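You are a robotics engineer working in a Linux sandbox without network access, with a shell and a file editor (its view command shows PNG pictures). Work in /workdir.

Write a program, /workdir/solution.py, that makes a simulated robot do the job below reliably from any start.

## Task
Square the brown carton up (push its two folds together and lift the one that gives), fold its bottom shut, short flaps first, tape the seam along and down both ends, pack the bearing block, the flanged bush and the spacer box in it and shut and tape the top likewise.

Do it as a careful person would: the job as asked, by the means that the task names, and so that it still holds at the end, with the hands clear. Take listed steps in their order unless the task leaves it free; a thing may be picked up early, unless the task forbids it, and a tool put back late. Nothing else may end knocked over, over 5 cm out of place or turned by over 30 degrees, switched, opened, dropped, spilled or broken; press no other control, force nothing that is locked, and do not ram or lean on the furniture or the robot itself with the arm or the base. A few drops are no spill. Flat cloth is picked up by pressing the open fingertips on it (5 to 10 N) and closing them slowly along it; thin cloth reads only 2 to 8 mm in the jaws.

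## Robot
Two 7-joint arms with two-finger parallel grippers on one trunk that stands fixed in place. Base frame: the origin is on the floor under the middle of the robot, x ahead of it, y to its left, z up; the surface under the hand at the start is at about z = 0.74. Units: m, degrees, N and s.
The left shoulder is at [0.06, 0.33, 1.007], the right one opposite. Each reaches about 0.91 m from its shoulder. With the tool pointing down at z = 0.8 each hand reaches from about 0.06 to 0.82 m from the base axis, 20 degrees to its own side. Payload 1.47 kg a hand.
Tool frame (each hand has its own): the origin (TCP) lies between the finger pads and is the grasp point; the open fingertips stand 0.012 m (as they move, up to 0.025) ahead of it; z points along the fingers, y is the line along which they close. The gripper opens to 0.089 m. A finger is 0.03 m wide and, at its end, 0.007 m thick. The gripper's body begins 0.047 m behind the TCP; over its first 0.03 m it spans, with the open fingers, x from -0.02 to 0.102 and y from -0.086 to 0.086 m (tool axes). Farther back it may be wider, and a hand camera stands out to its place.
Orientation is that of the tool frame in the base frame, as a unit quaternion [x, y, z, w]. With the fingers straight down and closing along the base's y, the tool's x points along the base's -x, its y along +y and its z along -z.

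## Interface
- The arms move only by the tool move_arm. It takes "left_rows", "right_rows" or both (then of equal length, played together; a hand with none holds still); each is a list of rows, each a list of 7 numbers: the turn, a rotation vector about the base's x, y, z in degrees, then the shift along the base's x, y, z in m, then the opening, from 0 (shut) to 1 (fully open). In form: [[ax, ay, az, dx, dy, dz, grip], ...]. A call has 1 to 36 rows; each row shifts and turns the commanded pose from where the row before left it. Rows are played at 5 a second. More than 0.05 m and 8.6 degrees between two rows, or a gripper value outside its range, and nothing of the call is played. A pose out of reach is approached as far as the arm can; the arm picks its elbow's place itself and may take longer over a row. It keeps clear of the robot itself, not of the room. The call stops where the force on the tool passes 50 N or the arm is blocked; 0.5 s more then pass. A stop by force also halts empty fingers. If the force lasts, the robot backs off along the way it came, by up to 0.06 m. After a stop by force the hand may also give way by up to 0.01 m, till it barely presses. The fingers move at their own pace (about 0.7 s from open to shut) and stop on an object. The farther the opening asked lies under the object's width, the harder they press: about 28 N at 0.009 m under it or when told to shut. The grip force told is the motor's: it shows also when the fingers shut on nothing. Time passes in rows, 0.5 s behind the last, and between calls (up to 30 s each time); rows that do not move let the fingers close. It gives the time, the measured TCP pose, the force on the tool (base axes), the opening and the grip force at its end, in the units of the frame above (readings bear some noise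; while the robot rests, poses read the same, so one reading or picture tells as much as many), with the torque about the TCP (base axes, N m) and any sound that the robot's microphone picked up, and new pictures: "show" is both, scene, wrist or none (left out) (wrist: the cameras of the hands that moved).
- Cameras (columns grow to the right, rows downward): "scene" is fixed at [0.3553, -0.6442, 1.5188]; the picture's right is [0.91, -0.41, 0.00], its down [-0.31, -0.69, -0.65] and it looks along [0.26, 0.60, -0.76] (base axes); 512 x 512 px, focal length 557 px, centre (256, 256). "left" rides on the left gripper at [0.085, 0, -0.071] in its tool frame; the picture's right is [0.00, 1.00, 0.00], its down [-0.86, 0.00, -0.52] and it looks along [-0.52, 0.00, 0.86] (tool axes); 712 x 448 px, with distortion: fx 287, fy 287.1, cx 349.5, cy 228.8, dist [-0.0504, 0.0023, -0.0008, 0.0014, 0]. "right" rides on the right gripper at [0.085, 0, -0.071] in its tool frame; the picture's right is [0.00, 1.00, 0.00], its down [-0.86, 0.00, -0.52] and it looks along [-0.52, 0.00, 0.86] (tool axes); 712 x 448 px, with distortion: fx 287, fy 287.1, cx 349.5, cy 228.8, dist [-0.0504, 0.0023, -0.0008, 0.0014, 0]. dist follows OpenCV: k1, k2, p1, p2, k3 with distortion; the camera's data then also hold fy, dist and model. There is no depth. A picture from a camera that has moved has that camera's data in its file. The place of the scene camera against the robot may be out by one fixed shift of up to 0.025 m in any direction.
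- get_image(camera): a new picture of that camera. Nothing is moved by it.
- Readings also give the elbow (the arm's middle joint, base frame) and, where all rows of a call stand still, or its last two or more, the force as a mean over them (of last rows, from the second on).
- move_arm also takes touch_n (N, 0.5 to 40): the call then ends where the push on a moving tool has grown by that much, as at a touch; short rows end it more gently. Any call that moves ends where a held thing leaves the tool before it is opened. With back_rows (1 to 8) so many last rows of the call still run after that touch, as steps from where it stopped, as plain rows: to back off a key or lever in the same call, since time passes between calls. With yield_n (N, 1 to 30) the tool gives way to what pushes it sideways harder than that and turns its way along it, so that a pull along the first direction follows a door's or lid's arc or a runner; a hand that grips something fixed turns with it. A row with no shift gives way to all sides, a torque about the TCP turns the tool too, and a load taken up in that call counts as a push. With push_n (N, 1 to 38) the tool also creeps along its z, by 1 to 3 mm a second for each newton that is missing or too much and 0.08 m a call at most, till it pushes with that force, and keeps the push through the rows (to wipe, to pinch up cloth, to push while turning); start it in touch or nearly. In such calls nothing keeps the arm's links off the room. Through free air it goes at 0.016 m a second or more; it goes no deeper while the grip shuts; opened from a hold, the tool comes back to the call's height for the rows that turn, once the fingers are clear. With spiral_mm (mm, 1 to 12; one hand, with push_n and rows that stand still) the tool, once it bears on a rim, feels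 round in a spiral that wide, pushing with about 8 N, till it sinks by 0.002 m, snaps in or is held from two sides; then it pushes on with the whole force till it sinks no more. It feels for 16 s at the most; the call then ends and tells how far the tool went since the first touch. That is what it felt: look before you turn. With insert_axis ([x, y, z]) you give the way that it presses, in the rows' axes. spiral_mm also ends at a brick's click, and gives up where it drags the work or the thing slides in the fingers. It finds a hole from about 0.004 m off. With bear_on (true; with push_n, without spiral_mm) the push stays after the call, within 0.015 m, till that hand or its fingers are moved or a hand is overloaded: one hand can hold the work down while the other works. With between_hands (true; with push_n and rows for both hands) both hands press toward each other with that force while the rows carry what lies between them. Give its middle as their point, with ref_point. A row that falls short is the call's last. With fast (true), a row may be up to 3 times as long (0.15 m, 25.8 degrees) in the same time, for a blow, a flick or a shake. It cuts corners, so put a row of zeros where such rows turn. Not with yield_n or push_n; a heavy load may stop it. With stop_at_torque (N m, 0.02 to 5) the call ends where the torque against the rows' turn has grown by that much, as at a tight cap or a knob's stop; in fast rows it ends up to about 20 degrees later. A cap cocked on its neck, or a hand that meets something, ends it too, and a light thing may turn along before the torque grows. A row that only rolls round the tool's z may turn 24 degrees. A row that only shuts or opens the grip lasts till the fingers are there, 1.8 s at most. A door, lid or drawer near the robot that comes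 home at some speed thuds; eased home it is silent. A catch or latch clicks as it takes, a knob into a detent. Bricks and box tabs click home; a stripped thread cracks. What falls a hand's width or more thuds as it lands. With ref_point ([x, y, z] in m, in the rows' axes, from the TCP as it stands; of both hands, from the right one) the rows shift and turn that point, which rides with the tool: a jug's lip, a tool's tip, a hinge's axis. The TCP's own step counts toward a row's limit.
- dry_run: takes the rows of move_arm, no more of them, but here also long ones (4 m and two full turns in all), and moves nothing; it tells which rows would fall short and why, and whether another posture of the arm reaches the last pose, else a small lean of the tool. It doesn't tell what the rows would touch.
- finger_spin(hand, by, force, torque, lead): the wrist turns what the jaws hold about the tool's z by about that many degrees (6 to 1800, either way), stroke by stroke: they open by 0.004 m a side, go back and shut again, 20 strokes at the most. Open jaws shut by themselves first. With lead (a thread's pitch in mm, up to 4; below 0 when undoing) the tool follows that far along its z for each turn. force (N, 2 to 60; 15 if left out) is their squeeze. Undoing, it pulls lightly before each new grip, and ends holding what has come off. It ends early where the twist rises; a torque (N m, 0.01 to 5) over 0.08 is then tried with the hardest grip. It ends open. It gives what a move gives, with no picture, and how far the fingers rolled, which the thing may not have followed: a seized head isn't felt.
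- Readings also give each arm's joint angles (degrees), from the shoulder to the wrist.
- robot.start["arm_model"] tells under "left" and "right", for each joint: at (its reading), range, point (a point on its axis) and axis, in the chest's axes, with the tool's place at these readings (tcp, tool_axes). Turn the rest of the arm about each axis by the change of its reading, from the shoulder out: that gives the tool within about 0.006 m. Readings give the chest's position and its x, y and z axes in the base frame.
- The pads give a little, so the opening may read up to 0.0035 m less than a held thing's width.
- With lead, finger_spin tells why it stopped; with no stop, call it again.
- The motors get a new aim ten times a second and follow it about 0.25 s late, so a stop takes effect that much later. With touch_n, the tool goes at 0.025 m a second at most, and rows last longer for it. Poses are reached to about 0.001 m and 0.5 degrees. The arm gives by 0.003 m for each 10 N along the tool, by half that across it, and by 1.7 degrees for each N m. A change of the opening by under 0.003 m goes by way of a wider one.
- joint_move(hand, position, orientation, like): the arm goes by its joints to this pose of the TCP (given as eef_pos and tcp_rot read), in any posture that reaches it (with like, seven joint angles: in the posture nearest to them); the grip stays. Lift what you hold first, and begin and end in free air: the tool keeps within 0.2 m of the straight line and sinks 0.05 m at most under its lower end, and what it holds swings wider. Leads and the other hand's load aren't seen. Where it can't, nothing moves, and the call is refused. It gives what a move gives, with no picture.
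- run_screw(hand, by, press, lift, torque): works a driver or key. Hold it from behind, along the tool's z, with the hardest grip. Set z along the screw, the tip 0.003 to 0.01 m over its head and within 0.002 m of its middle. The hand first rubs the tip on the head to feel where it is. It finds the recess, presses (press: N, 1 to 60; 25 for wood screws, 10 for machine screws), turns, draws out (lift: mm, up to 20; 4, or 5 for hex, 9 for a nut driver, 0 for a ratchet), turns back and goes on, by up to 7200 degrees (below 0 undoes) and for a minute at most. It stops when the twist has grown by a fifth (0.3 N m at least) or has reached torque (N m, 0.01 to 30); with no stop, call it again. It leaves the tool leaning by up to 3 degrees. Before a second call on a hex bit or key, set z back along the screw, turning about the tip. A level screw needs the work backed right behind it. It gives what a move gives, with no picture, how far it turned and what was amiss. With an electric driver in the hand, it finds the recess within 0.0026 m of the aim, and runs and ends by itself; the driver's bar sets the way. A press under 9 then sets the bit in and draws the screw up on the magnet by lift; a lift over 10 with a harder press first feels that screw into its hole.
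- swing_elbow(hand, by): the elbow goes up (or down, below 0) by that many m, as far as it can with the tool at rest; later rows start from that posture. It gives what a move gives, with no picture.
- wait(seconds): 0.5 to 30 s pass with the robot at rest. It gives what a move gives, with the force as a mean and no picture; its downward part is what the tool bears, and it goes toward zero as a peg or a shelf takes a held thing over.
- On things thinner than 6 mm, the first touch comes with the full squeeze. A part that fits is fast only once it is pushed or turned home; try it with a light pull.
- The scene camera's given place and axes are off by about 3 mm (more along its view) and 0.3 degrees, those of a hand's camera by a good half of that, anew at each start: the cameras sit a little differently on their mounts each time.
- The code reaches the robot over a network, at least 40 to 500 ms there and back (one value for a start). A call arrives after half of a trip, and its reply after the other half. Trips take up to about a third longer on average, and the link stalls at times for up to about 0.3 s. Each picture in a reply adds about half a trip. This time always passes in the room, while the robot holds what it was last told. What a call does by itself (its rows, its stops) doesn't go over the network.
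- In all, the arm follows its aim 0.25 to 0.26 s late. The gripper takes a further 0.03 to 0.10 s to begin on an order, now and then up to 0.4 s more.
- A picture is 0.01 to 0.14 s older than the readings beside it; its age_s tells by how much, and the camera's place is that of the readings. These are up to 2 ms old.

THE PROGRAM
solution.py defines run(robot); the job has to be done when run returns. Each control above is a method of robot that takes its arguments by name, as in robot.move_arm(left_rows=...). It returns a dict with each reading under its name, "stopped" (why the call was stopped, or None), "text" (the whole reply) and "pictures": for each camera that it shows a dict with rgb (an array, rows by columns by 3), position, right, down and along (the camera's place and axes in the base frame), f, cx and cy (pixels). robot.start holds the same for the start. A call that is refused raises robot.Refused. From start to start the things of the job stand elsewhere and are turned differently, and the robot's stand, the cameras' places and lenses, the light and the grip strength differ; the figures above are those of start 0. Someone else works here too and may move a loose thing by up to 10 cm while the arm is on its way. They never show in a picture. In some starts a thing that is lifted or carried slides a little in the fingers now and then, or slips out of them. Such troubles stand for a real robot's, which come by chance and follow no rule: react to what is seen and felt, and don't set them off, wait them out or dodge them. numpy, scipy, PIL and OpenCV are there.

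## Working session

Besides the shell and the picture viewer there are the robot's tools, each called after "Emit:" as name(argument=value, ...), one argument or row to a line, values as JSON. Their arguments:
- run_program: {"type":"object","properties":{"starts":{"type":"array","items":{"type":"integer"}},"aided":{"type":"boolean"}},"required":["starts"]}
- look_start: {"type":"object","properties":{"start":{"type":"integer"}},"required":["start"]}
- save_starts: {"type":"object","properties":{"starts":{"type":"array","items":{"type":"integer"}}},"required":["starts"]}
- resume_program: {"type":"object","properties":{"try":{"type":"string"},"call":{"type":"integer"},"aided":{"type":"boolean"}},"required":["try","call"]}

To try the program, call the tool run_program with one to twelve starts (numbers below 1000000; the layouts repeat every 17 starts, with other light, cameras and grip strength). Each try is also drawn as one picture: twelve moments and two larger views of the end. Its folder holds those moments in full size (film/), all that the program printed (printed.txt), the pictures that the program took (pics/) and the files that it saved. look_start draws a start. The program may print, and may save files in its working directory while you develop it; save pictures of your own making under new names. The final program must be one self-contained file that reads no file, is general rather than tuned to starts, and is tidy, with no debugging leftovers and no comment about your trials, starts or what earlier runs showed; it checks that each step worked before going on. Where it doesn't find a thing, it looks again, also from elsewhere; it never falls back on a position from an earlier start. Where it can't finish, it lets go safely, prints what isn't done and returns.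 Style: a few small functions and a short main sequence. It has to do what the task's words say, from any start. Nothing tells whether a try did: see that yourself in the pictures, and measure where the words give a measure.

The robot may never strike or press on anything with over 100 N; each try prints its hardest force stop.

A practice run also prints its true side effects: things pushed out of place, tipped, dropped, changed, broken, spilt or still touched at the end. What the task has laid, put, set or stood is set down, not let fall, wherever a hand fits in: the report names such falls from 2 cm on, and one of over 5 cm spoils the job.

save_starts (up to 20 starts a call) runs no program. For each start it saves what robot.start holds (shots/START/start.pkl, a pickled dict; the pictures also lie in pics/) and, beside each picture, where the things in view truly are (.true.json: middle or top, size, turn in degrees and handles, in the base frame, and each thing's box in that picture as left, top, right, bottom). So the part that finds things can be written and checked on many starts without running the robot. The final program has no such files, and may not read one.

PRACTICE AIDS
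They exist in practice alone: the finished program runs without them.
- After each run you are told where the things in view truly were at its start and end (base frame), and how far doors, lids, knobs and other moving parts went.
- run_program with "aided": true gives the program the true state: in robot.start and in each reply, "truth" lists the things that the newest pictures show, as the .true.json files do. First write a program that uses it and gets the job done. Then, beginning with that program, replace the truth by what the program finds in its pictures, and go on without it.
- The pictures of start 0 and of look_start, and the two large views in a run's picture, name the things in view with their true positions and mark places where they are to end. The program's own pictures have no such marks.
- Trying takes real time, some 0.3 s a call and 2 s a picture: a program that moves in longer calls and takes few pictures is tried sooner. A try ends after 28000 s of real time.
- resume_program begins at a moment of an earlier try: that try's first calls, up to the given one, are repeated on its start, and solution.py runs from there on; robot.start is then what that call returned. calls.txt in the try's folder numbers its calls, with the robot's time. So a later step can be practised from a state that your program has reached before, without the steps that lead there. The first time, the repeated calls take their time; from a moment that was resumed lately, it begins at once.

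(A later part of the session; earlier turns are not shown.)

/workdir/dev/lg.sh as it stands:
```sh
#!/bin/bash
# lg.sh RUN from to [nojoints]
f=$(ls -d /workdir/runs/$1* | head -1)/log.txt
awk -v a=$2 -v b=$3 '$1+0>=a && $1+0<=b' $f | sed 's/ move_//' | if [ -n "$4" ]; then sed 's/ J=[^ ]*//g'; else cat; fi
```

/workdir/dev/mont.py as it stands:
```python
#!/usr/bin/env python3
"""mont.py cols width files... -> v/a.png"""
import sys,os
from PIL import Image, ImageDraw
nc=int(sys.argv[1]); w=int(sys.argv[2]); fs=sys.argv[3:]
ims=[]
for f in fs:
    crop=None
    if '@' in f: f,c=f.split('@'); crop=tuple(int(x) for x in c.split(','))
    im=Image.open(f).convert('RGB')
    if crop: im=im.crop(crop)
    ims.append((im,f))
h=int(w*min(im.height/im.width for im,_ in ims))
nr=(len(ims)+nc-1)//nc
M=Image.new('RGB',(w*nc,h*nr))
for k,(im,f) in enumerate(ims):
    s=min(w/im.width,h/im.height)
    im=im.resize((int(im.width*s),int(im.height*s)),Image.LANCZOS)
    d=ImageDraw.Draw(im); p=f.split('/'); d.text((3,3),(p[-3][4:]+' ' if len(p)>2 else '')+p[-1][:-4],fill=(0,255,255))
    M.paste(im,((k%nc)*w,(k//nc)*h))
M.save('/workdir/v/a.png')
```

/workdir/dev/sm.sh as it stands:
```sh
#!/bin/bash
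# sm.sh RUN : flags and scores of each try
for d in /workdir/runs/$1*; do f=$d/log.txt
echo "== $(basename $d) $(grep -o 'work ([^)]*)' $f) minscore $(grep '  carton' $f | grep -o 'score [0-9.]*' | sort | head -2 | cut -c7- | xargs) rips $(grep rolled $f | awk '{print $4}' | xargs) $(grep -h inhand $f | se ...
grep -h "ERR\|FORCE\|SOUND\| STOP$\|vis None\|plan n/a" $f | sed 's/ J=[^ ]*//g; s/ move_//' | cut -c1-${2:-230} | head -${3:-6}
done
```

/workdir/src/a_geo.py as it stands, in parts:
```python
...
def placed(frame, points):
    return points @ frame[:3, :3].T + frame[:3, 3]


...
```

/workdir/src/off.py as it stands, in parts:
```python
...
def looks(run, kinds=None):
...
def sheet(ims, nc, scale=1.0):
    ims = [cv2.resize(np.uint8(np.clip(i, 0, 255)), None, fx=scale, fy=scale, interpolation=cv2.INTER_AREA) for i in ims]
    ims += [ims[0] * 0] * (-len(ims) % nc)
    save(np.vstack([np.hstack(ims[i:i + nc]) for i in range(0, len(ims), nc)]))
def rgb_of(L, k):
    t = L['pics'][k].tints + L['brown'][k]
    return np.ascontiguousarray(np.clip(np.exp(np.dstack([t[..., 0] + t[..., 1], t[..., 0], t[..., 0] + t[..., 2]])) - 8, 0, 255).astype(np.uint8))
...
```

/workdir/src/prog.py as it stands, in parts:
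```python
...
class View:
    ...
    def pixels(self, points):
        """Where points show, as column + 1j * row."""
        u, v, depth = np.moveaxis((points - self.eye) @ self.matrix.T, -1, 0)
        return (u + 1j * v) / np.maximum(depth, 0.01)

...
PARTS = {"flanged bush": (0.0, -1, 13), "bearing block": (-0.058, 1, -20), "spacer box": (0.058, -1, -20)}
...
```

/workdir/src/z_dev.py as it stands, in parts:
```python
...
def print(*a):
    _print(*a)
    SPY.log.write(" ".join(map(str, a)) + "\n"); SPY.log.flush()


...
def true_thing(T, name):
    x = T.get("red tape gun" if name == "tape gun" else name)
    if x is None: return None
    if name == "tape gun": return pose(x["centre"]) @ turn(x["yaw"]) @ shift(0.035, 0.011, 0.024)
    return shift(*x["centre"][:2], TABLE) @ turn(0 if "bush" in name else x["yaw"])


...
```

Emit:
run_program(
  starts=[15,10,3],
  aided=true,
)

```text
start 15: the program ran to its end; ended at 346 s after 162 calls; force stops 0; side effects: carton left bottom is still touched; carton right bottom is still touched; picture: runs/036_start15/film.png
truly, at the start (base frame, m): brown carton middle [0.446, -0.017, 0.742], turned -91.0 degrees; bearing block middle [0.451, 0.17, 0.753], turned -163.0 degrees; brown carton inside top [0.402, -0.016, 0.818], turned -91.0 degrees; flanged bush middle [0.58, 0.189, 0.755], turned -93.0 degrees; spacer box middle [0.65, 0.315, 0.755], turned 9.0 degrees; brown carton left wall middle [0.447, 0.008, 0.748], turned to 2.0 degrees (shut 90.0, open 0.0); brown carton left top flap middle [0.532, 0.006, 0.748], turned to 0.0 degrees (shut 90.0, open 0.0); brown carton front top flap middle [0.535, -0.019, 0.742], turned to 0.0 degrees (shut 90.0, open 0.0); brown carton back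 wall middle [0.443, -0.167, 0.751], turned to 178.0 degrees (shut 90.0, open 0.0); brown carton left bottom flap middle [0.362, 0.009, 0.748], turned to 0.0 degrees (shut 90.0, open 0.0); brown carton front bottom flap middle [0.357, -0.016, 0.742], turned to 0.0 degrees (shut 90.0, open 0.0); brown carton back top flap middle [0.532, -0.169, 0.751], turned to 0.0 degrees (shut 90.0, open 0.0); brown carton back bottom flap middle [0.354, -0.165, 0.751], turned to 0.0 degrees (shut 90.0, open 0.0); leaflet middle [0.782, -0.051, 0.873], turned -87.0 degrees
truly, at the end (base frame, m): brown carton middle [0.308, 0.007, 0.732], turned -84.0 degrees; bearing block middle [0.448, 0.48, 0.753], turned -163.0 degrees; brown carton inside top [0.224, 0.001, 0.76], turned -84.0 degrees; flanged bush middle [0.448, 0.36, 0.755], turned -94.0 degrees; spacer box middle [0.57, 0.36, 0.755], turned 9.0 degrees; brown carton right top flap middle [0.333, -0.093, 0.855], turned to -0.1 degrees (shut 90.0, open 0.0); brown carton left top flap middle [0.311, 0.109, 0.836], turned to 0.5 degrees (shut 90.0, open 0.0)
truly, parts that move: brown carton left wall turns from 90 (shut) to 0 (open) degrees: 2 at the start, 2 to 110.8 on the way, 81.4 at the end; brown carton left top flap turns from 90 (shut) to 0 (open) degrees: 0 at the start, 0 to 0.6 on the way, 0.5 at the end; brown carton front top flap turns from 90 (shut) to 0 (open) degrees: 0 at the start, 0 to 8.7 on the way, 0.8 at the end; brown carton back wall turns from 90 (shut) to 0 (open) degrees: 178 at the start, 69.2 to 178 on the way, 98.6 at the end; brown carton left bottom flap turns from 90 (shut) to 0 (open) degrees: 0 at the start, 0 to 90.9 on the way, 45.2 at the end; brown carton front bottom flap turns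 from 90 (shut) to 0 (open) degrees: 0 at the start, -7 to 0.1 on the way, -7 at the end; brown carton back top flap turns from 90 (shut) to 0 (open) degrees: 0 at the start, 0 to 0.1 on the way, 0.1 at the end; brown carton back bottom flap turns from 90 (shut) to 0 (open) degrees: 0 at the start, 0 to 0 on the way, 0 at the end
TROUBLE 94 stand it bottom up Trouble('the carton does not look as it should') ['carry:600', 'see_carton:459']
GAVE UP 4 stand it bottom up the carton does not look as it should

start 10: the program ran to its end; ended at 893 s after 437 calls; force stops 0; side effects: none; picture: runs/036_start10/film.png
truly, at the start (base frame, m): brown carton middle [0.529, -0.14, 0.742], turned -71.0 degrees; bearing block middle [0.446, 0.059, 0.753], turned 19.0 degrees; brown carton inside top [0.487, -0.154, 0.818], turned -71.0 degrees; flanged bush middle [0.58, 0.078, 0.755], turned 158.0 degrees; spacer box middle [0.586, 0.226, 0.755], turned -86.0 degrees; brown carton left bottom flap middle [0.44, -0.144, 0.748], turned to 0.0 degrees (shut 90.0, open 0.0); brown carton front bottom flap middle [0.445, -0.169, 0.742], turned to 0.0 degrees (shut 90.0, open 0.0); brown carton back bottom flap middle [0.493, -0.311, 0.751], turned to 0.0 degrees (shut 90.0, open 0.0); brown carton left wall middle [0.521, -0.116, 0.748], turned to 2.0 degrees (shut 90.0, open 0.0); brown carton right bottom flap middle [0.505, -0.333, 0.744], turned to -0.0 degrees (shut 90.0, open 0.0); brown carton back wall middle [0.577, -0.282, 0.751], turned to 178.0 degrees (shut 90.0, open 0.0); brown carton right wall middle [0.586, -0.306, 0.744], turned to 2.0 degrees (shut 90.0, open 0.0); brown carton left top flap middle [0.601, -0.089, 0.748], turned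 to 0.0 degrees (shut 90.0, open 0.0); brown carton front top flap middle [0.613, -0.111, 0.742], turned to 0.0 degrees (shut 90.0, open 0.0); brown carton back top flap middle [0.662, -0.253, 0.751], turned to 0.0 degrees (shut 90.0, open 0.0); brown carton right top flap middle [0.666, -0.278, 0.744], turned to -0.0 degrees (shut 90.0, open 0.0)
truly, at the end (base frame, m): brown carton middle [0.498, -0.069, 0.792], turned 154.0 degrees; brown carton front top flap middle [0.515, -0.034, 0.843], turned to 90.1 degrees (shut 90.0, open 0.0); brown carton back top flap middle [0.546, 0.036, 0.843], turned to 90.0 degrees (shut 90.0, open 0.0); brown carton right top flap middle [0.473, 0.029, 0.839], turned to 89.8 degrees (shut 90.0, open 0.0); brown carton left top flap middle [0.587, -0.027, 0.839], turned to 89.8 degrees (shut 90.0, open 0.0); brown carton back wall middle [0.563, 0.071, 0.792], turned to 91.0 degrees (shut 90.0, open 0.0); brown carton right wall middle [0.439, 0.045, 0.792], turned to 89.0 degrees (shut 90.0, open 0.0); brown carton left wall middle [0.622, -0.043, 0.792], turned to 89.0 degrees (shut 90.0, open 0.0)
truly, parts that move: brown carton left bottom flap turns from 90 (shut) to 0 (open) degrees: 0 at the start, 0 to 116.2 on the way, 89.7 at the end; brown carton front bottom flap turns from 90 (shut) to 0 (open) degrees: 0 at the start, -1.5 to 90.3 on the way, 90 at the end; brown carton back bottom flap turns from 90 (shut) to 0 (open) degrees: 0 at the start, -1.5 to 90.3 on the way, 90 at the end; brown carton left wall turns from 90 (shut) to 0 (open) degrees: 2 at the start, 2 to 111.1 on the way, 89 at the end; brown carton right bottom flap turns from 90 (shut) to 0 (open) degrees: -0 at the start, -0 to 112.6 on the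 way, 89.7 at the end; brown carton back wall turns from 90 (shut) to 0 (open) degrees: 178 at the start, 68.9 to 178 on the way, 91 at the end; brown carton right wall turns from 90 (shut) to 0 (open) degrees: 2 at the start, 2 to 111.1 on the way, 89 at the end; brown carton left top flap turns from 90 (shut) to 0 (open) degrees: 0 at the start, 0 to 114.2 on the way, 89.8 at the end
TROUBLE 143 tape the bottom Trouble('a thing slipped out of the fingers') ['tape:764', 'go:183']
DONE call 437 t=893

start 3: the program ran to its end; ended at 610 s after 302 calls; force stops 0; side effects: none; picture: runs/036_start3/film.png
truly, at the start (base frame, m): brown carton middle [0.641, -0.12, 0.742], turned -125.0 degrees; bearing block middle [0.702, 0.086, 0.753], turned 69.0 degrees; brown carton inside top [0.604, -0.095, 0.818], turned -125.0 degrees; flanged bush middle [0.546, 0.191, 0.755], turned 48.0 degrees; spacer box middle [0.595, 0.103, 0.755], turned -146.0 degrees; brown carton back bottom flap middle [0.482, -0.192, 0.751], turned to 0.0 degrees (shut 90.0, open 0.0); brown carton right bottom flap middle [0.471, -0.215, 0.744], turned to -0.0 degrees (shut 90.0, open 0.0); brown carton back wall middle [0.555, -0.243, 0.751], turned to 178.0 degrees (shut 90.0, open 0.0); brown carton left bottom flap middle [0.586, -0.051, 0.748], turned to 0.0 degrees (shut 90.0, open 0.0); brown carton front bottom flap middle [0.568, -0.069, 0.742], turned to 0.0 degrees (shut 90.0, open 0.0); brown carton back top flap middle [0.627, -0.294, 0.751], turned to 0.0 degrees (shut 90.0, open 0.0); brown carton left wall middle [0.655, -0.1, 0.748], turned to 2.0 degrees (shut 90.0, open 0.0)
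truly, at the end (base frame, m): brown carton middle [0.582, -0.097, 0.866], turned -20.0 degrees; bearing block middle [0.54, 0.48, 0.753], turned 69.0 degrees; brown carton inside top [0.609, -0.025, 0.911], turned -20.0 degrees; flanged bush middle [0.54, 0.36, 0.755], turned 47.0 degrees; spacer box middle [0.642, 0.421, 0.755], turned -146.0 degrees; brown carton front bottom flap middle [0.596, -0.061, 0.917], turned to 90.2 degrees (shut 90.0, open 0.0); brown carton left bottom flap middle [0.55, -0.004, 0.913], turned to 89.8 degrees (shut 90.0, open 0.0); brown carton back bottom flap middle [0.624, 0.011, 0.917], turned to 90.1 degrees (shut 90.0, open 0.0); brown carton right bottom flap middle [0.67, -0.047, 0.913], turned to 89.8 degrees (shut 90.0, open 0.0); brown carton left wall middle [0.514, 0.01, 0.866], turned to 89.2 degrees (shut 90.0, open 0.0); brown carton back wall middle [0.637, 0.047, 0.866], turned to 90.8 degrees (shut 90.0, open 0.0); brown carton right wall middle [0.705, -0.06, 0.866], turned to 89.2 degrees (shut 90.0, open 0.0); brown carton front top flap middle [0.583, -0.096, 0.778], turned to 1.2 degrees (shut 90.0, open 0.0); brown carton left top flap middle [0.514, 0.01, 0.782], turned to 0.0 degrees (shut 90.0, open 0.0); brown carton back top flap middle [0.637, 0.046, 0.778], turned to 0.9 degrees (shut 90.0, open 0.0); brown carton right top flap middle [0.705, -0.06, 0.782], turned to -0.0 degrees (shut 90.0, open 0.0)
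truly, parts that move: brown carton back bottom flap turns from 90 (shut) to 0 (open) degrees: 0 at the start, -1.5 to 90.3 on the way, 90.1 at the end; brown carton right bottom flap turns from 90 (shut) to 0 (open) degrees: -0 at the start, -0 to 113.8 on the way, 89.8 at the end; brown carton back wall turns from 90 (shut) to 0 (open) degrees: 178 at the start, 68.7 to 178 on the way, 90.8 at the end; brown carton left bottom flap turns from 90 (shut) to 0 (open) degrees: 0 at the start, 0 to 116.4 on the way, 89.8 at the end; brown carton front bottom flap turns from 90 (shut) to 0 (open) degrees: 0 at the start, -1.5 to 90.3 on the way, 90.2 at the end; brown carton back top flap turns from 90 (shut) to 0 (open) degrees: 0 at the start, -1.1 to 3.8 on the way, 0.9 at the end; brown carton left wall turns from 90 (shut) to 0 (open) degrees: 2 at the start, 2 to 111.3 on the way, 89.2 at the end; brown carton front top flap turns from 90 (shut) to 0 (open) degrees: 0 at the start, -1 to 2.6 on the way, 1.2 at the end
TROUBLE 182 tape the bottom Trouble('the roller does not bear on the carton') ['tape:770', 'roll:977']
TROUBLE 254 set it straight Refused('it found no way there; nothing moved') ['carry:592', 'reposture:191']
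TROUBLE 265 set it straight Refused('it found no way there; nothing moved') ['carry:592', 'reposture:191']
TROUBLE 276 set it straight Refused('it found no way there; nothing moved') ['carry:592', 'reposture:191']
TROUBLE 287 set it straight Refused('it found no way there; nothing moved') ['carry:592', 'reposture:191']
TROUBLE 298 set it straight Refused('it found no way there; nothing moved') ['carry:592', 'reposture:191']
GAVE UP 9 set it straight it found no way there; nothing moved
```

```bash
/workdir/dev/sm.sh 036
```

```text
== 036_start10 work (0.527,0.000,0.0) minscore 0.27 0.27 rips 3 5 7 3 3 5 5 4 inhand [ 3.5 0. -0.3] 0.39 inhand [ 4.8 -0. 0.4] 0.39 LIM 1
143 t=294 tape:764 |l p=[0.465,0.032,0.949] e=[1,0,13],1 F=[1.2,0.3,6.3] w=44.3 |r p=[0.478,-0.593,0.989] e=[-1,1,-82],0 F=[-0.4,0.0,0.9] w=0.1 heard thud STOP row 11 (right hand): the held thing left the tool; the comm SOUND STOP
271 t=554 pack:791/pick:472 |l p=[0.457,0.37,0.887] e=[-5,4,1],0 F=[0.4,0.6,-1.1] w=88.9 ERR TEXT ["left joints allow a turn about the tool's z of: [210.0, -230.0]"]
272 t=555 pick:473/locate:431 |l p=[0.457,0.37,0.887] e=[-5,4,2],0 F=[-0.0,0.2,0.2] w=88.9 ERR TEXT ["left joints allow a turn about the tool's z of: [210.0, -230.0]"]
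275 t=559 pack:791/pick:479 |l p=[0.467,0.358,0.775] e=[4,-4,0],0 F=[-0.8,-0.4,0.0] w=58.9 ERR TEXT ["left joints allow a turn about the tool's z of: [220.0, -230.0]"]
276 t=560 pack:791/pick:480 |l p=[0.467,0.358,0.775] e=[4,-4,0],0 F=[-0.1,0.5,0.2] w=33.5 ERR TEXT ["left joints allow a turn about the tool's z of: [220.0, -230.0]"]
278 t=566 pack:795/set_down:198 |l p=[0.533,0.008,0.97] e=[5,-3,-2],0 F=[-0.3,0.0,-0.6] w=33.5 ERR TEXT ["left joints allow a turn about the tool's z of: [120.0, -240.0]"]
== 036_start15 work (0.491,0.000,0.0) minscore 0.11 0.11 rips   LIM 1
79 t=187 carry:597 |l p=[0.499,0.132,0.876] e=[8,7,-15],70 F=[0.8,0.0,-0.8] w=53.6 |r p=[0.492,-0.129,0.876] e=[1,-4,-15],70 F=[-0.2,-0.6,-0.9] w=52.8 STOP row 8 (left hand): the held thing left the tool; the comman ERR ERR
  carton 88 (41, 0, 0, 0): score 0.11 off plan n/a err n/a ((-0.0749), (43.0)) walls 81 81 99 bot ? 1 ? ? top 1 -0 1 0
  carton 94 (41, 0, 0, 0): score 0.12 off plan n/a err n/a ((-0.0743), (42.6)) walls ? 81 ? bot ? ? ? ? top 1 -0 ? 0
  carton 104 lying: score 0.12 off plan n/a err n/a ((-0.0282), (42.2)) walls 81 81 99 bot ? 1 ? ? top 0 -0 1 0
  carton 110 lying: score 0.15 off plan n/a err n/a ((-0.0274), (42.0)) walls ? 81 ? bot ? ? ? ? top 0 -0 ? 0
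  carton 120 lying: score 0.12 off plan n/a err n/a ((-0.0284), (41.5)) walls 81 81 99 bot ? 1 ? ? top 0 -0 1 0
== 036_start3 work (0.560,0.000,0.0) minscore 0.28 0.28 rips 2 5 5 2 6 5 3 inhand [ 0.4 0. -1. ] 0.36 inhand [1.4 0. 3.5] 0.34 LIM 1
```

```bash
cd /workdir; dev/lg.sh 036_start15 74 83 | cut -c1-270; grep "carton 73" runs/036_start15/log.txt; dev/lg.sh 036_start3 168 190 | sed 's/|l [^|]*|/|/' | cut -c1-190;  grep "carton 1[23]" runs/036_start3/log.txt; dev/mont.py 4 390 runs/036_start15/film/0[5-8]*
```

```text
74 t=170 joint carry:592 |l p=[0.501,0.258,1.018] e=[0,0,0],0 F=[-0.6,0.3,-0.4] w=88.8 J=[74,-74,-78,145,-18,31,-111]
75 t=173 joint carry:592 |r p=[0.483,-0.254,1.019] e=[0,0,0],0 F=[0.2,-0.8,-0.3] w=88.8 J=[70,-80,-78,150,-33,29,-97]
76 t=174 carry:593 |l p=[0.499,0.219,0.949] e=[-1,0,0],0 F=[-1.0,0.1,0.4] w=53.8 J=[80,-72,-90,151,-22,17,-114] |r p=[0.484,-0.215,0.949] e=[0,0,0],0 F=[0.0,-0.2,0.2] w=52.6 J=[78,-74,-92,155,-39,13,-100]
77 t=181 carry:594 |l p=[0.497,0.148,0.819] e=[0,0,1],0 F=[0.4,0.4,0.2] w=53.8 J=[104,-74,-115,150,-29,-7,-122] |r p=[0.488,-0.144,0.819] e=[1,1,0],0 F=[-0.1,0.7,0.1] w=52.6 J=[109,-69,-121,151,-43,-18,-107]
78 t=184 carry:595 |l p=[0.498,0.132,0.818] e=[1,5,-1],0 F=[-0.3,7.6,0.2] w=53.2 J=[108,-73,-116,149,-28,-11,-121] |r p=[0.489,-0.128,0.819] e=[2,-5,0],0 F=[0.6,-7.9,1.4] w=53.2 J=[114,-67,-122,151,-40,-22,-106]
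79 t=187 carry:597 |l p=[0.499,0.132,0.876] e=[8,7,-15],70 F=[0.8,0.0,-0.8] w=53.6 J=[103,-62,-100,146,-15,9,-101] |r p=[0.492,-0.129,0.876] e=[1,-4,-15],70 F=[-0.2,-0.6,-0.9] w=52.8 J=[103,-63,-102,149,-29,4,-88] STOP row 8 (left hand): the held thing left the tool; th
80 t=190 carry:597 |l p=[0.494,0.128,0.893] e=[2,3,2],0 F=[1.3,8.1,4.1] w=54.3 J=[122,-60,-108,112,8,64,-58] |r p=[0.493,-0.13,0.893] e=[2,-5,2],0 F=[-0.9,-7.9,1.9] w=53.5 J=[120,-67,-105,112,1,65,-53]
81 t=193 carry:598 |l p=[0.49,0.138,0.867] e=[-1,-1,1],0 F=[-0.4,1.5,0.3] w=52.8 J=[123,-62,-111,112,7,64,-60] |r p=[0.49,-0.139,0.866] e=[-1,0,0],0 F=[0.0,-0.4,0.0] w=52.7 J=[120,-68,-107,112,-1,64,-55]
82 t=195 carry:599 |l p=[0.491,0.216,0.966] e=[0,-1,0],0 F=[0.5,0.7,0.6] w=52.8 J=[111,-54,-103,107,11,80,-58] |r p=[0.49,-0.217,0.965] e=[-1,0,0],0 F=[0.2,-0.4,-0.1] w=52.7 J=[109,-61,-99,108,4,80,-52]
83 t=200 carry:600/see_carton:452 |l p=[0.445,0.209,1.109] e=[-1,-1,1],0 F=[-0.1,0.1,0.4] w=88.7 J=[36,-44,-24,144,12,42,15] |r p=[0.446,-0.21,1.108] e=[0,0,0],0 F=[0.5,0.4,-0.4] w=88.8 J=[41,-45,-28,144,7,41,19]
  carton 73 lying: score 0.4 off plan [1.8,5.9,-2.1] err [1.7,1.4,-0.1] ((0.0001), (1.5)) walls 86 86 94 bot 46 -0 -0 0 top 0 -0 0 0
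168 t=374 roll:977/roll:716 |r p=[0.41,0.066,1.105] e=[0,-1,5],1 F=[-0.2,0.2,3.7] w=21.8 J=[7,-26,42,141,10,5,142] heard rip
169 t=377 roll:977/roll:716 |r p=[0.362,0.085,1.084] e=[-1,-1,4],2 F=[0.3,0.2,3.4] w=21.8 J=[-4,-38,60,146,9,-1,150] heard rip
170 t=379 roll:977/roll:716 |r p=[0.362,0.085,1.084] e=[-1,-1,3],2 F=[0.6,0.1,3.2] w=21.8 J=[-4,-38,60,146,9,-1,150]
171 t=383 roll:977/roll:716 |r p=[0.338,0.096,1.056] e=[-2,0,-1],1 F=[-3.1,1.2,-3.9] w=21.8 J=[-6,-44,68,149,11,-3,155] heard rip
172 t=384 roll:977/roll:716 |r p=[0.339,0.095,1.056] e=[-3,1,-1],1 F=[-4.8,1.1,-3.7] w=21.8 J=[-7,-44,68,149,11,-2,154]
173 t=386 roll:977/roll:716 |r p=[0.34,0.095,1.036] e=[-3,1,-1],1 F=[-4.8,1.8,-3.5] w=21.8 J=[-9,-43,72,150,12,-6,156] heard rip
174 t=388 roll:977/roll:716 |r p=[0.342,0.095,1.019] e=[-1,1,4],0 F=[-1.2,0.1,-4.2] w=21.8 J=[-13,-44,76,151,12,-9,157] heard rip STOP row 7 (left hand): the held thing left the tool; the co
175 t=390 roll:977/roll:716 |r p=[0.343,0.094,1.015] e=[0,0,0],0 F=[-0.8,-0.1,-4.4] w=21.8 J=[-13,-44,77,151,13,-9,157]
176 t=391 roll:977/roll:716 |r p=[0.348,0.092,1.015] e=[0,0,0],0 F=[-0.4,0.1,-4.1] w=21.8 J=[-14,-44,77,151,12,-10,157]
177 t=393 roll:977/roll:716 |r p=[0.352,0.09,1.015] e=[0,0,1],0 F=[-0.0,-0.1,-4.5] w=21.8 J=[-15,-43,77,151,12,-11,156]
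178 t=394 roll:977/roll:716 |r p=[0.357,0.088,1.015] e=[0,0,1],0 F=[0.0,0.1,-4.5] w=21.8 J=[-16,-42,77,151,12,-11,156]
179 t=396 roll:977/roll:716 |r p=[0.363,0.086,1.015] e=[0,0,1],1 F=[-0.1,0.2,-3.7] w=21.8 J=[-16,-41,77,151,11,-13,155]
180 t=397 roll:977/roll:716 |r p=[0.369,0.083,1.015] e=[1,0,1],0 F=[-0.4,0.2,-4.0] w=21.8 J=[-18,-40,77,151,11,-13,155]
181 t=398 roll:977/roll:716 |r p=[0.373,0.082,1.015] e=[0,0,1],1 F=[-0.0,0.1,-4.2] w=21.8 J=[-18,-40,78,151,11,-14,154]
182 t=400 roll:977/roll:716 |r p=[0.378,0.079,1.015] e=[0,0,1],0 F=[0.4,-0.1,-3.9] w=21.8 J=[-19,-39,78,151,10,-15,154]
183 t=401 let_go:828 |r p=[0.378,0.079,1.015] e=[0,0,1],0 F=[-0.3,-0.3,-3.9] w=21.8 J=[-19,-39,78,151,10,-15,154]
184 t=403 let_go:829 |r p=[0.379,0.08,1.1] e=[0,0,0],0 F=[0.0,-0.3,-3.4] w=21.8 J=[-6,-39,60,145,10,-1,146]
185 t=407 let_go:832 |r p=[0.662,-0.54,1.054] e=[1,-1,3],0 F=[1.0,-0.6,-3.0] w=21.8 J=[92,-15,-110,116,-12,15,-6] heard snap
186 t=410 let_go:833/set_down:198 |r p=[0.661,-0.54,0.832] e=[0,-1,1],1 F=[-0.6,0.0,-5.1] w=21.8 J=[139,-33,-163,123,-21,-18,1]
187 t=414 let_go:833/set_down:199 |r p=[0.661,-0.54,0.773] e=[0,0,12],1 F=[0.0,0.0,-3.7] w=21.8 J=[138,-43,-160,122,-7,-26,-16] STOP row 17 (right hand): the force on the tool changed by as 
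188 t=416 let_go:833/set_down:202 |r p=[0.661,-0.54,0.772] e=[0,-1,-1],1 F=[0.0,-0.2,-0.4] w=32.8 J=[138,-43,-160,121,-7,-25,-16]
189 t=418 let_go:834 |r p=[0.661,-0.539,0.97] e=[0,0,-1],1 F=[1.0,-0.4,-0.2] w=32.8 J=[114,-18,-134,122,-5,2,-13]
190 t=419 let_go:828 |l p=[0.618,0.058,0.939] e=[0,0,0],0 F=[-0.0,0.3,-0.2] w=70.8 J=[-138,-40,138,78,59,87,60]
  carton 132 (87, 41, 87, 41): score 0.36 off plan [2.0,-6.0,0.9] err [1.1,-5.0,-0.2] ((0.0008), (0.0)) walls 90 90 90 bot 87 87 43 47 top 0 -0 0 -0
```

View /workdir/v/a.png

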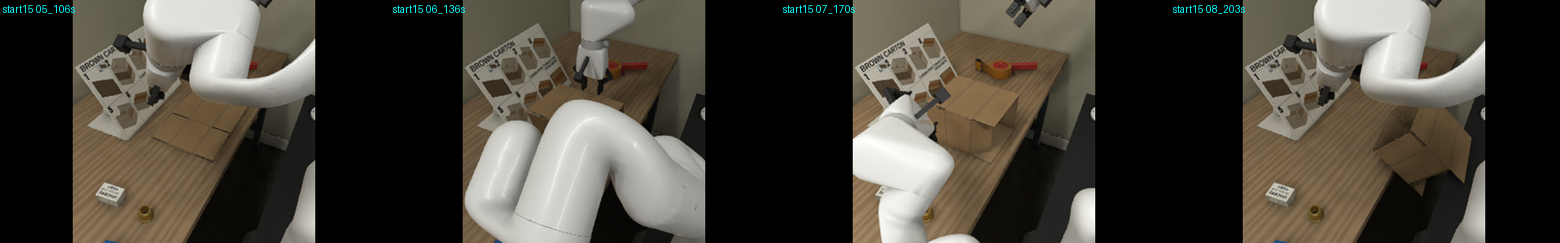

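```bash
cd /workdir; dev/lg.sh 036_start10 266 283 | cut -c1-150; dev/lg.sh 036_start3 171 175 1| cut -c1-90; grep -h "  carton\|  see" runs/036_start10/log.txt | sed 's/true.*) \[/[/; s/walls.*//' | cut -c1-110
```

```text
266 t=548 check_placed:463/see_carton:455 |l p=[0.482,0.21,1.109] e=[0,0,0],0 F=[0.1,-0.0,0.0] w=88.9 J=[0,-31,3,136,43,50,-10] |r p=[0.482,-0.21,1.10
267 t=548 get_i check_placed:463/see_carton:455
268 t=548 get_i check_placed:463/see_carton:455
269 t=551 pack:789/locate:431 |l p=[0.482,0.21,1.109] e=[0,0,0],0 F=[0.0,0.2,-0.0] w=88.9 J=[0,-31,3,136,43,50,-10]
270 t=551 get_i pack:789/locate:431
271 t=554 pack:791/pick:472 |l p=[0.457,0.37,0.887] e=[-5,4,1],0 F=[0.4,0.6,-1.1] w=88.9 J=[-13,-15,7,151,7,31,-11] ERR TEXT ["left joints allow a tur
272 t=555 pick:473/locate:431 |l p=[0.457,0.37,0.887] e=[-5,4,2],0 F=[-0.0,0.2,0.2] w=88.9 J=[-13,-15,7,151,7,31,-11] ERR TEXT ["left joints allow a t
273 t=555 get_i pick:473/locate:431
274 t=556 pack:791/pick:478 |l p=[0.466,0.36,0.824] e=[4,-3,-1],0 F=[0.1,0.9,0.1] w=58.9 J=[-13,-3,9,152,4,18,-8]
275 t=559 pack:791/pick:479 |l p=[0.467,0.358,0.775] e=[4,-4,0],0 F=[-0.8,-0.4,0.0] w=58.9 J=[-13,7,8,153,-1,8,-4] ERR TEXT ["left joints allow a turn
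276 t=560 pack:791/pick:480 |l p=[0.467,0.358,0.775] e=[4,-4,0],0 F=[-0.1,0.5,0.2] w=33.5 J=[-12,6,8,153,-2,8,-3] ERR TEXT ["left joints allow a turn 
277 t=566 pack:794 |l p=[0.533,0.009,0.99] e=[5,-2,-2],0 F=[0.2,-0.5,-1.4] w=33.5 J=[16,14,16,99,8,61,-62]
278 t=566 pack:795/set_down:198 |l p=[0.533,0.008,0.97] e=[5,-3,-2],0 F=[-0.3,0.0,-0.6] w=33.5 J=[16,15,16,101,8,58,-63] ERR TEXT ["left joints allow 
279 t=574 pack:795/set_down:199 |l p=[0.534,0.007,0.844] e=[6,-4,-2],0 F=[-0.3,0.0,-1.2] w=33.5 J=[14,25,19,110,5,40,-63] ERR TEXT ["left joints allow
280 t=578 pack:795/set_down:199 |l p=[0.528,0.012,0.782] e=[0,1,11],0 F=[-0.2,-0.5,0.1] w=33.5 J=[14,30,18,113,4,31,-64] STOP row 18 (left hand): the 
281 t=579 pack:795/set_down:202 |l p=[0.528,0.012,0.782] e=[0,0,0],0 F=[0.2,-0.3,-0.3] w=44.1 J=[14,30,18,113,4,31,-64]
282 t=580 pack:797 |l p=[0.524,0.008,0.979] e=[-5,-3,-2],0 F=[-0.1,0.1,-0.3] w=44.1 J=[12,13,21,102,7,59,-62] ERR TEXT ["left joints allow a turn abou
283 t=584 pack:798/see_carton:452 |l p=[0.481,0.209,1.105] e=[-1,-1,-3],0 F=[0.1,0.7,-0.3] w=88.8 J=[-2,-31,5,137,45,50,-10] |r p=[0.482,-0.211,1.108]
171 t=383 roll:977/roll:716 |l p=[0.617,0.06,0.94] e=[2,3,9],1 F=[-1.0,1.0,12.8] w=72.5 |r
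172 t=384 roll:977/roll:716 |l p=[0.617,0.059,0.94] e=[3,3,9],1 F=[0.1,0.2,12.5] w=72.5 |r
173 t=386 roll:977/roll:716 |l p=[0.617,0.059,0.94] e=[3,2,9],1 F=[0.4,0.2,12.3] w=72.5 |r
174 t=388 roll:977/roll:716 |r p=[0.342,0.095,1.019] e=[-1,1,4],0 F=[-1.2,0.1,-4.2] w=21.8
175 t=390 roll:977/roll:716 |r p=[0.343,0.094,1.015] e=[0,0,0],0 F=[-0.8,-0.1,-4.4] w=21.8
  see 5 tape gun [0.4,-3.1,-0.2] [0.53, 0.19, 0.16]
  see 5 flanged bush [2.4,1.0,0.0] [0.48, 0.34, 0.31]
  see 5 bearing block [-0.2,-3.5,-0.5] [0.6, 0.49, 0.47]
  see 5 spacer box [-2.5,2.8,0.7] [0.55, 0.42, 0.32]
  see 8 spacer box [3.3,1.6,-0.1] [0.56, 0.3]
  see 19 flanged bush [1.3,1.6,0.0] [0.51, 0.3]
  see 30 bearing block [2.3,1.2,-0.5] [0.62, 0.18]
  carton 44 flat: score 0.36 off plan [2.8,-142.9,19.3] err [-0.1,-3.1,0.3] 0 
  carton 54 flat: score 0.4 off plan [1.9,-10.0,-0.6] err [0.1,-2.0,0.4] 0 
  carton 73 lying: score 0.35 off plan [5.2,3.1,-2.5] err [1.4,-0.0,0.3] ((0.0004), (1.8)) 
  carton 87 (41, 0, 0, 0): score 0.34 off plan [2.0,-1.0,0.2] err [1.6,-0.9,2.2] ((0.0008), (0.0)) 
  carton 101 (58, 0, 58, 0): score 0.32 off plan [-9.7,-3.0,-2.5] err [1.0,1.1,1.4] ((0.0008), (0.0)) 
  carton 113 (58, 0, 58, 0): score 0.3 off plan [1.0,-3.1,-1.7] err [0.2,-0.9,-0.5] ((0.0008), (0.0)) 
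  carton 132 (87, 41, 87, 41): score 0.35 off plan [2.2,-4.8,3.2] err [0.6,-4.1,1.6] ((0.0008), (0.0)) 
  see 139 tape gun [1.4,-1.2,0.5] [0.52, 0.11]
  carton 153 (87, 41, 87, 41): score 0.27 off plan [-1.0,-1.0,-0.6] err [-0.2,-4.1,1.0] ((0.0008), (0.0)) 
  see 162 tape gun [2.1,-2.0,-0.5] [0.48, 0.12]
  see 165 tape gun [2.4,-1.6,-0.1] [0.53, 0.08]
  carton 214 taped: score 0.33 off plan [-1.0,-4.9,0.1] err [-2.4,-3.7,-0.6] ((0.0008), (0.0)) 
  carton 228 taped: score 0.36 off plan [-1.0,4.0,-1.7] err [-1.1,0.6,-1.9] ((0.0008), (0.0)) 
  carton 242 on end: score 0.37 off plan [4.9,-4.0,-1.3] err [4.3,-1.4,-0.3] ((0.0), (1.0)) 
  carton 256 (0, 0, 0, 0): score 0.36 off plan [0.0,0.0,0.5] err [0.0,-1.1,1.3] ((-0.0014), (0.1)) 
  carton 268 (0, 0, 0, 0): score 0.3 off plan [1.0,8.0,-0.2] err [2.2,4.8,-0.6] ((-0.0014), (0.1)) 
  see 270 flanged bush [1.3,4.7,0.0] [0.54, 0.21]
  see 273 flanged bush [1.5,1.9,0.0] [0.53, 0.19]
  carton 288 (0, 0, 0, 0): score 0.31 off plan [0.0,-3.0,0.2] err [1.9,1.8,-0.2] ((-0.0014), (0.2)) 
  see 290 bearing block true (0.464,0.479,19.0) vis None None n/a []
  see 293 bearing block true (0.464,0.479,19.0) vis None None n/a []
  see 296 bearing block [0.7,2.3,1.0] [0.51, 0.3]
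  see 299 bearing block [2.7,1.7,-0.9] [0.65, 0.21]
  carton 314 (0, 0, 0, 0): score 0.3 off plan [1.0,-0.0,0.2] err [2.1,1.8,-0.1] ((-0.0014), (0.1)) 
  see 316 spacer box true (0.588,0.363,-86.0) vis None None n/a [0.27, 0.25, 0.24]
  see 319 spacer box [-3.4,1.7,-0.1] [0.51, 0.35, 0.29]
  see 322 spacer box [4.1,0.8,-0.4] [0.62, 0.22]
  carton 337 (0, 0, 0, 0): score 0.29 off plan [1.1,2.0,-0.5] err [1.7,0.8,0.3] ((-0.0014), (0.1)) 
  carton 351 (58, 0, 58, 0): score 0.27 off plan [-3.0,-4.0,-1.3] err [-1.3,-3.2,-1.0] ((-0.0017), (0.0)) 
  carton 363 (58, 0, 58, 0): score 0.32 off plan [1.0,-1.1,1.6] err [1.5,-1.0,1.7] ((-0.0016), (0.1)) 
  carton 382 (87, 41, 87, 41): score 0.27 off plan [3.0,-1.0,0.2] err [1.5,-1.7,1.4] ((-0.0017), (0.0)) 
  see 389 tape gun [2.4,-1.4,0.5] [0.53, 0.09]
  carton 437 taped: score 0.3 off plan [-5.9,-3.0,-2.1] err [-4.3,-2.5,-0.9] ((-0.0017), (0.0)) 
```

```bash
cd /workdir/src; cat > t1.py <<'E'
from off import *
ims=[]
for L in looks('036_start10',list(PARTS)):
    if L['n'] in (290,293,316):
        v=L['pics'][0]; t=true_thing(L['truth'],L['kind']); z=v.pixels(placed(t,np.array([0.02,0.012,0.026]))); print(L['n'],z, v.tints[int(z.imag),max(0,int(z.real))])
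        ims.append(rgb_of(L,0))
sheet(ims,3,0.7)
E
python3 t1.py
cat > /workdir/solution.py <<'E'
def run(robot):
    for rows in ([[0,0,0,0.04,0,0,1]]*16+[[0,0,0,-0.04,0,0,1]]*8, [[0,0,0,0.004,0,0,1]]*2, [[0,0,0,-0.04,0,0,1]]):
        r=robot.move_arm(left_rows=rows)
        print(r["stopped"],r["left_eef_pos"],[l for l in r["text"].split("\n") if not l.startswith(("left_","right_","chest","time"))],[k for k in r if not k.startswith(("left_","right_","chest"))])
E
```

```text
290 (-239.91417261633399+267.645051983356j) [ 0.139 -0.026  0.014]
293 (182.9604512563973+280.3518606256509j) [ 0.247 -0.573  0.674]
316 (41.320237685477444+129.03157815312588j) [ 0.582 -0.161  0.234]
```

View /workdir/v/a.png

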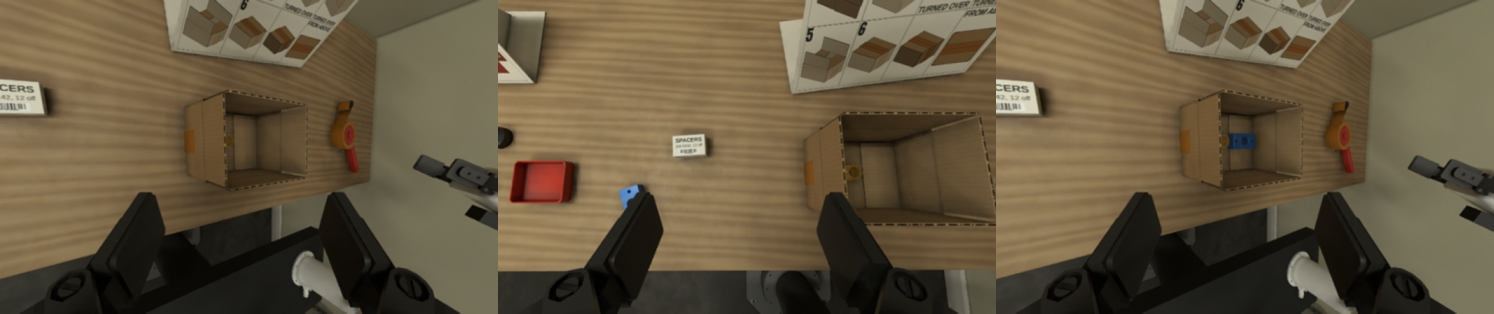

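Emit:
run_program(
  starts=[6],
  aided=true,
)

```text
start 6: the program ran to its end; ended at 5 s after 3 calls; force stops 0; side effects: none; picture: runs/037_start6/film.png
truly, at the start (base frame, m): bearing block middle [0.558, 0.09, 0.753], turned -71.0 degrees; brown carton inside top [0.635, -0.145, 0.818], turned -90.0 degrees; flanged bush middle [0.609, -0.012, 0.755], turned 144.0 degrees; spacer box middle [0.74, 0.147, 0.755], turned -127.0 degrees; brown carton left bottom flap middle [0.595, -0.12, 0.748], turned to 0.0 degrees (shut 90.0, open 0.0); brown carton front bottom flap middle [0.591, -0.145, 0.742], turned to 0.0 degrees (shut 90.0, open 0.0); brown carton back bottom flap middle [0.591, -0.295, 0.751], turned to 0.0 degrees (shut 90.0, open 0.0); brown carton right bottom flap middle [0.595, -0.32, 0.744], turned to -0.0 degrees (shut 90.0, open 0.0); brown carton left wall middle [0.68, -0.12, 0.748], turned to 2.0 degrees (shut 90.0, open 0.0); brown carton back wall middle [0.68, -0.295, 0.751], turned to 178.0 degrees (shut 90.0, open 0.0); brown carton right wall middle [0.68, -0.32, 0.744], turned to 2.0 degrees (shut 90.0, open 0.0)
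truly, at the end (base frame, m): bearing block middle [0.558, 0.09, 0.753], turned -71.0 degrees; brown carton inside top [0.635, -0.145, 0.818], turned -90.0 degrees; flanged bush middle [0.609, -0.012, 0.755], turned 144.0 degrees; spacer box middle [0.74, 0.147, 0.755], turned -127.0 degrees; brown carton left wall middle [0.68, -0.12, 0.748], turned to 2.0 degrees (shut 90.0, open 0.0); brown carton left bottom flap middle [0.595, -0.12, 0.748], turned to 0.0 degrees (shut 90.0, open 0.0); brown carton front bottom flap middle [0.591, -0.145, 0.742], turned to 0.0 degrees (shut 90.0, open 0.0); brown carton left top flap middle [0.765, -0.12, 0.748], turned to 0.0 degrees (shut 90.0, open 0.0); brown carton back bottom flap middle [0.591, -0.295, 0.751], turned to 0.0 degrees (shut 90.0, open 0.0); brown carton right bottom flap middle [0.595, -0.32, 0.744], turned to -0.0 degrees (shut 90.0, open 0.0); brown carton front top flap middle [0.769, -0.145, 0.742], turned to 0.0 degrees (shut 90.0, open 0.0); brown carton back wall middle [0.68, -0.295, 0.751], turned to 178.0 degrees (shut 90.0, open 0.0); brown carton right wall middle [0.68, -0.32, 0.744], turned to 2.0 degrees (shut 90.0, open 0.0)
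truly, parts that move: brown carton left bottom flap turns from 90 (shut) to 0 (open) degrees: 0 at the start, 0 to 0 on the way, 0 at the end; brown carton front bottom flap turns from 90 (shut) to 0 (open) degrees: 0 at the start, 0 to 0 on the way, 0 at the end; brown carton back bottom flap turns from 90 (shut) to 0 (open) degrees: 0 at the start, 0 to 0 on the way, 0 at the end; brown carton right bottom flap turns from 90 (shut) to 0 (open) degrees: -0 at the start, -0 to -0 on the way, -0 at the end; brown carton left wall turns from 90 (shut) to 0 (open) degrees: 2 at the start, 2 to 2 on the way, 2 at the end; brown carton back wall turns from 90 (shut) to 0 (open) degrees: 178 at the start, 178 to 178 on the way, 178 at the end; brown carton right wall turns from 90 (shut) to 0 (open) degrees: 2 at the start, 2 to 2 on the way, 2 at the end; brown carton left top flap turns from 90 (shut) to 0 (open) degrees: 0 at the start, 0 to 0 on the way, 0 at the end
None [0.7167, 0.134, 0.9842] ['left hand out of reach, approached as far as the arm can: row 7 (row 7: the arm is stretched; short by 0.005 m and 0.0 degrees)', "left joints allow a turn about the tool's z of: [10.0, -340.0]"] ['stopped', 'text', 'time', 'left hand out of reach, approached as far as the arm can', "left joints allow a turn about the tool's z of", 'truth', 'pictures']
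None [0.7187, 0.1341, 0.9816] ['left hand out of reach, approached as far as the arm can: row 2 (row 2: the arm is stretched; short by 0.006 m and 0.0 degrees)', "left joints allow a turn about the tool's z of: [10.0, -340.0]"] ['stopped', 'text', 'time', 'left hand out of reach, approached as far as the arm can', "left joints allow a turn about the tool's z of", 'truth', 'pictures']
None [0.6792, 0.134, 0.9818] ["left joints allow a turn about the tool's z of: [10.0, -360.0]"] ['stopped', 'text', 'time', "left joints allow a turn about the tool's z of", 'truth', 'pictures']
```

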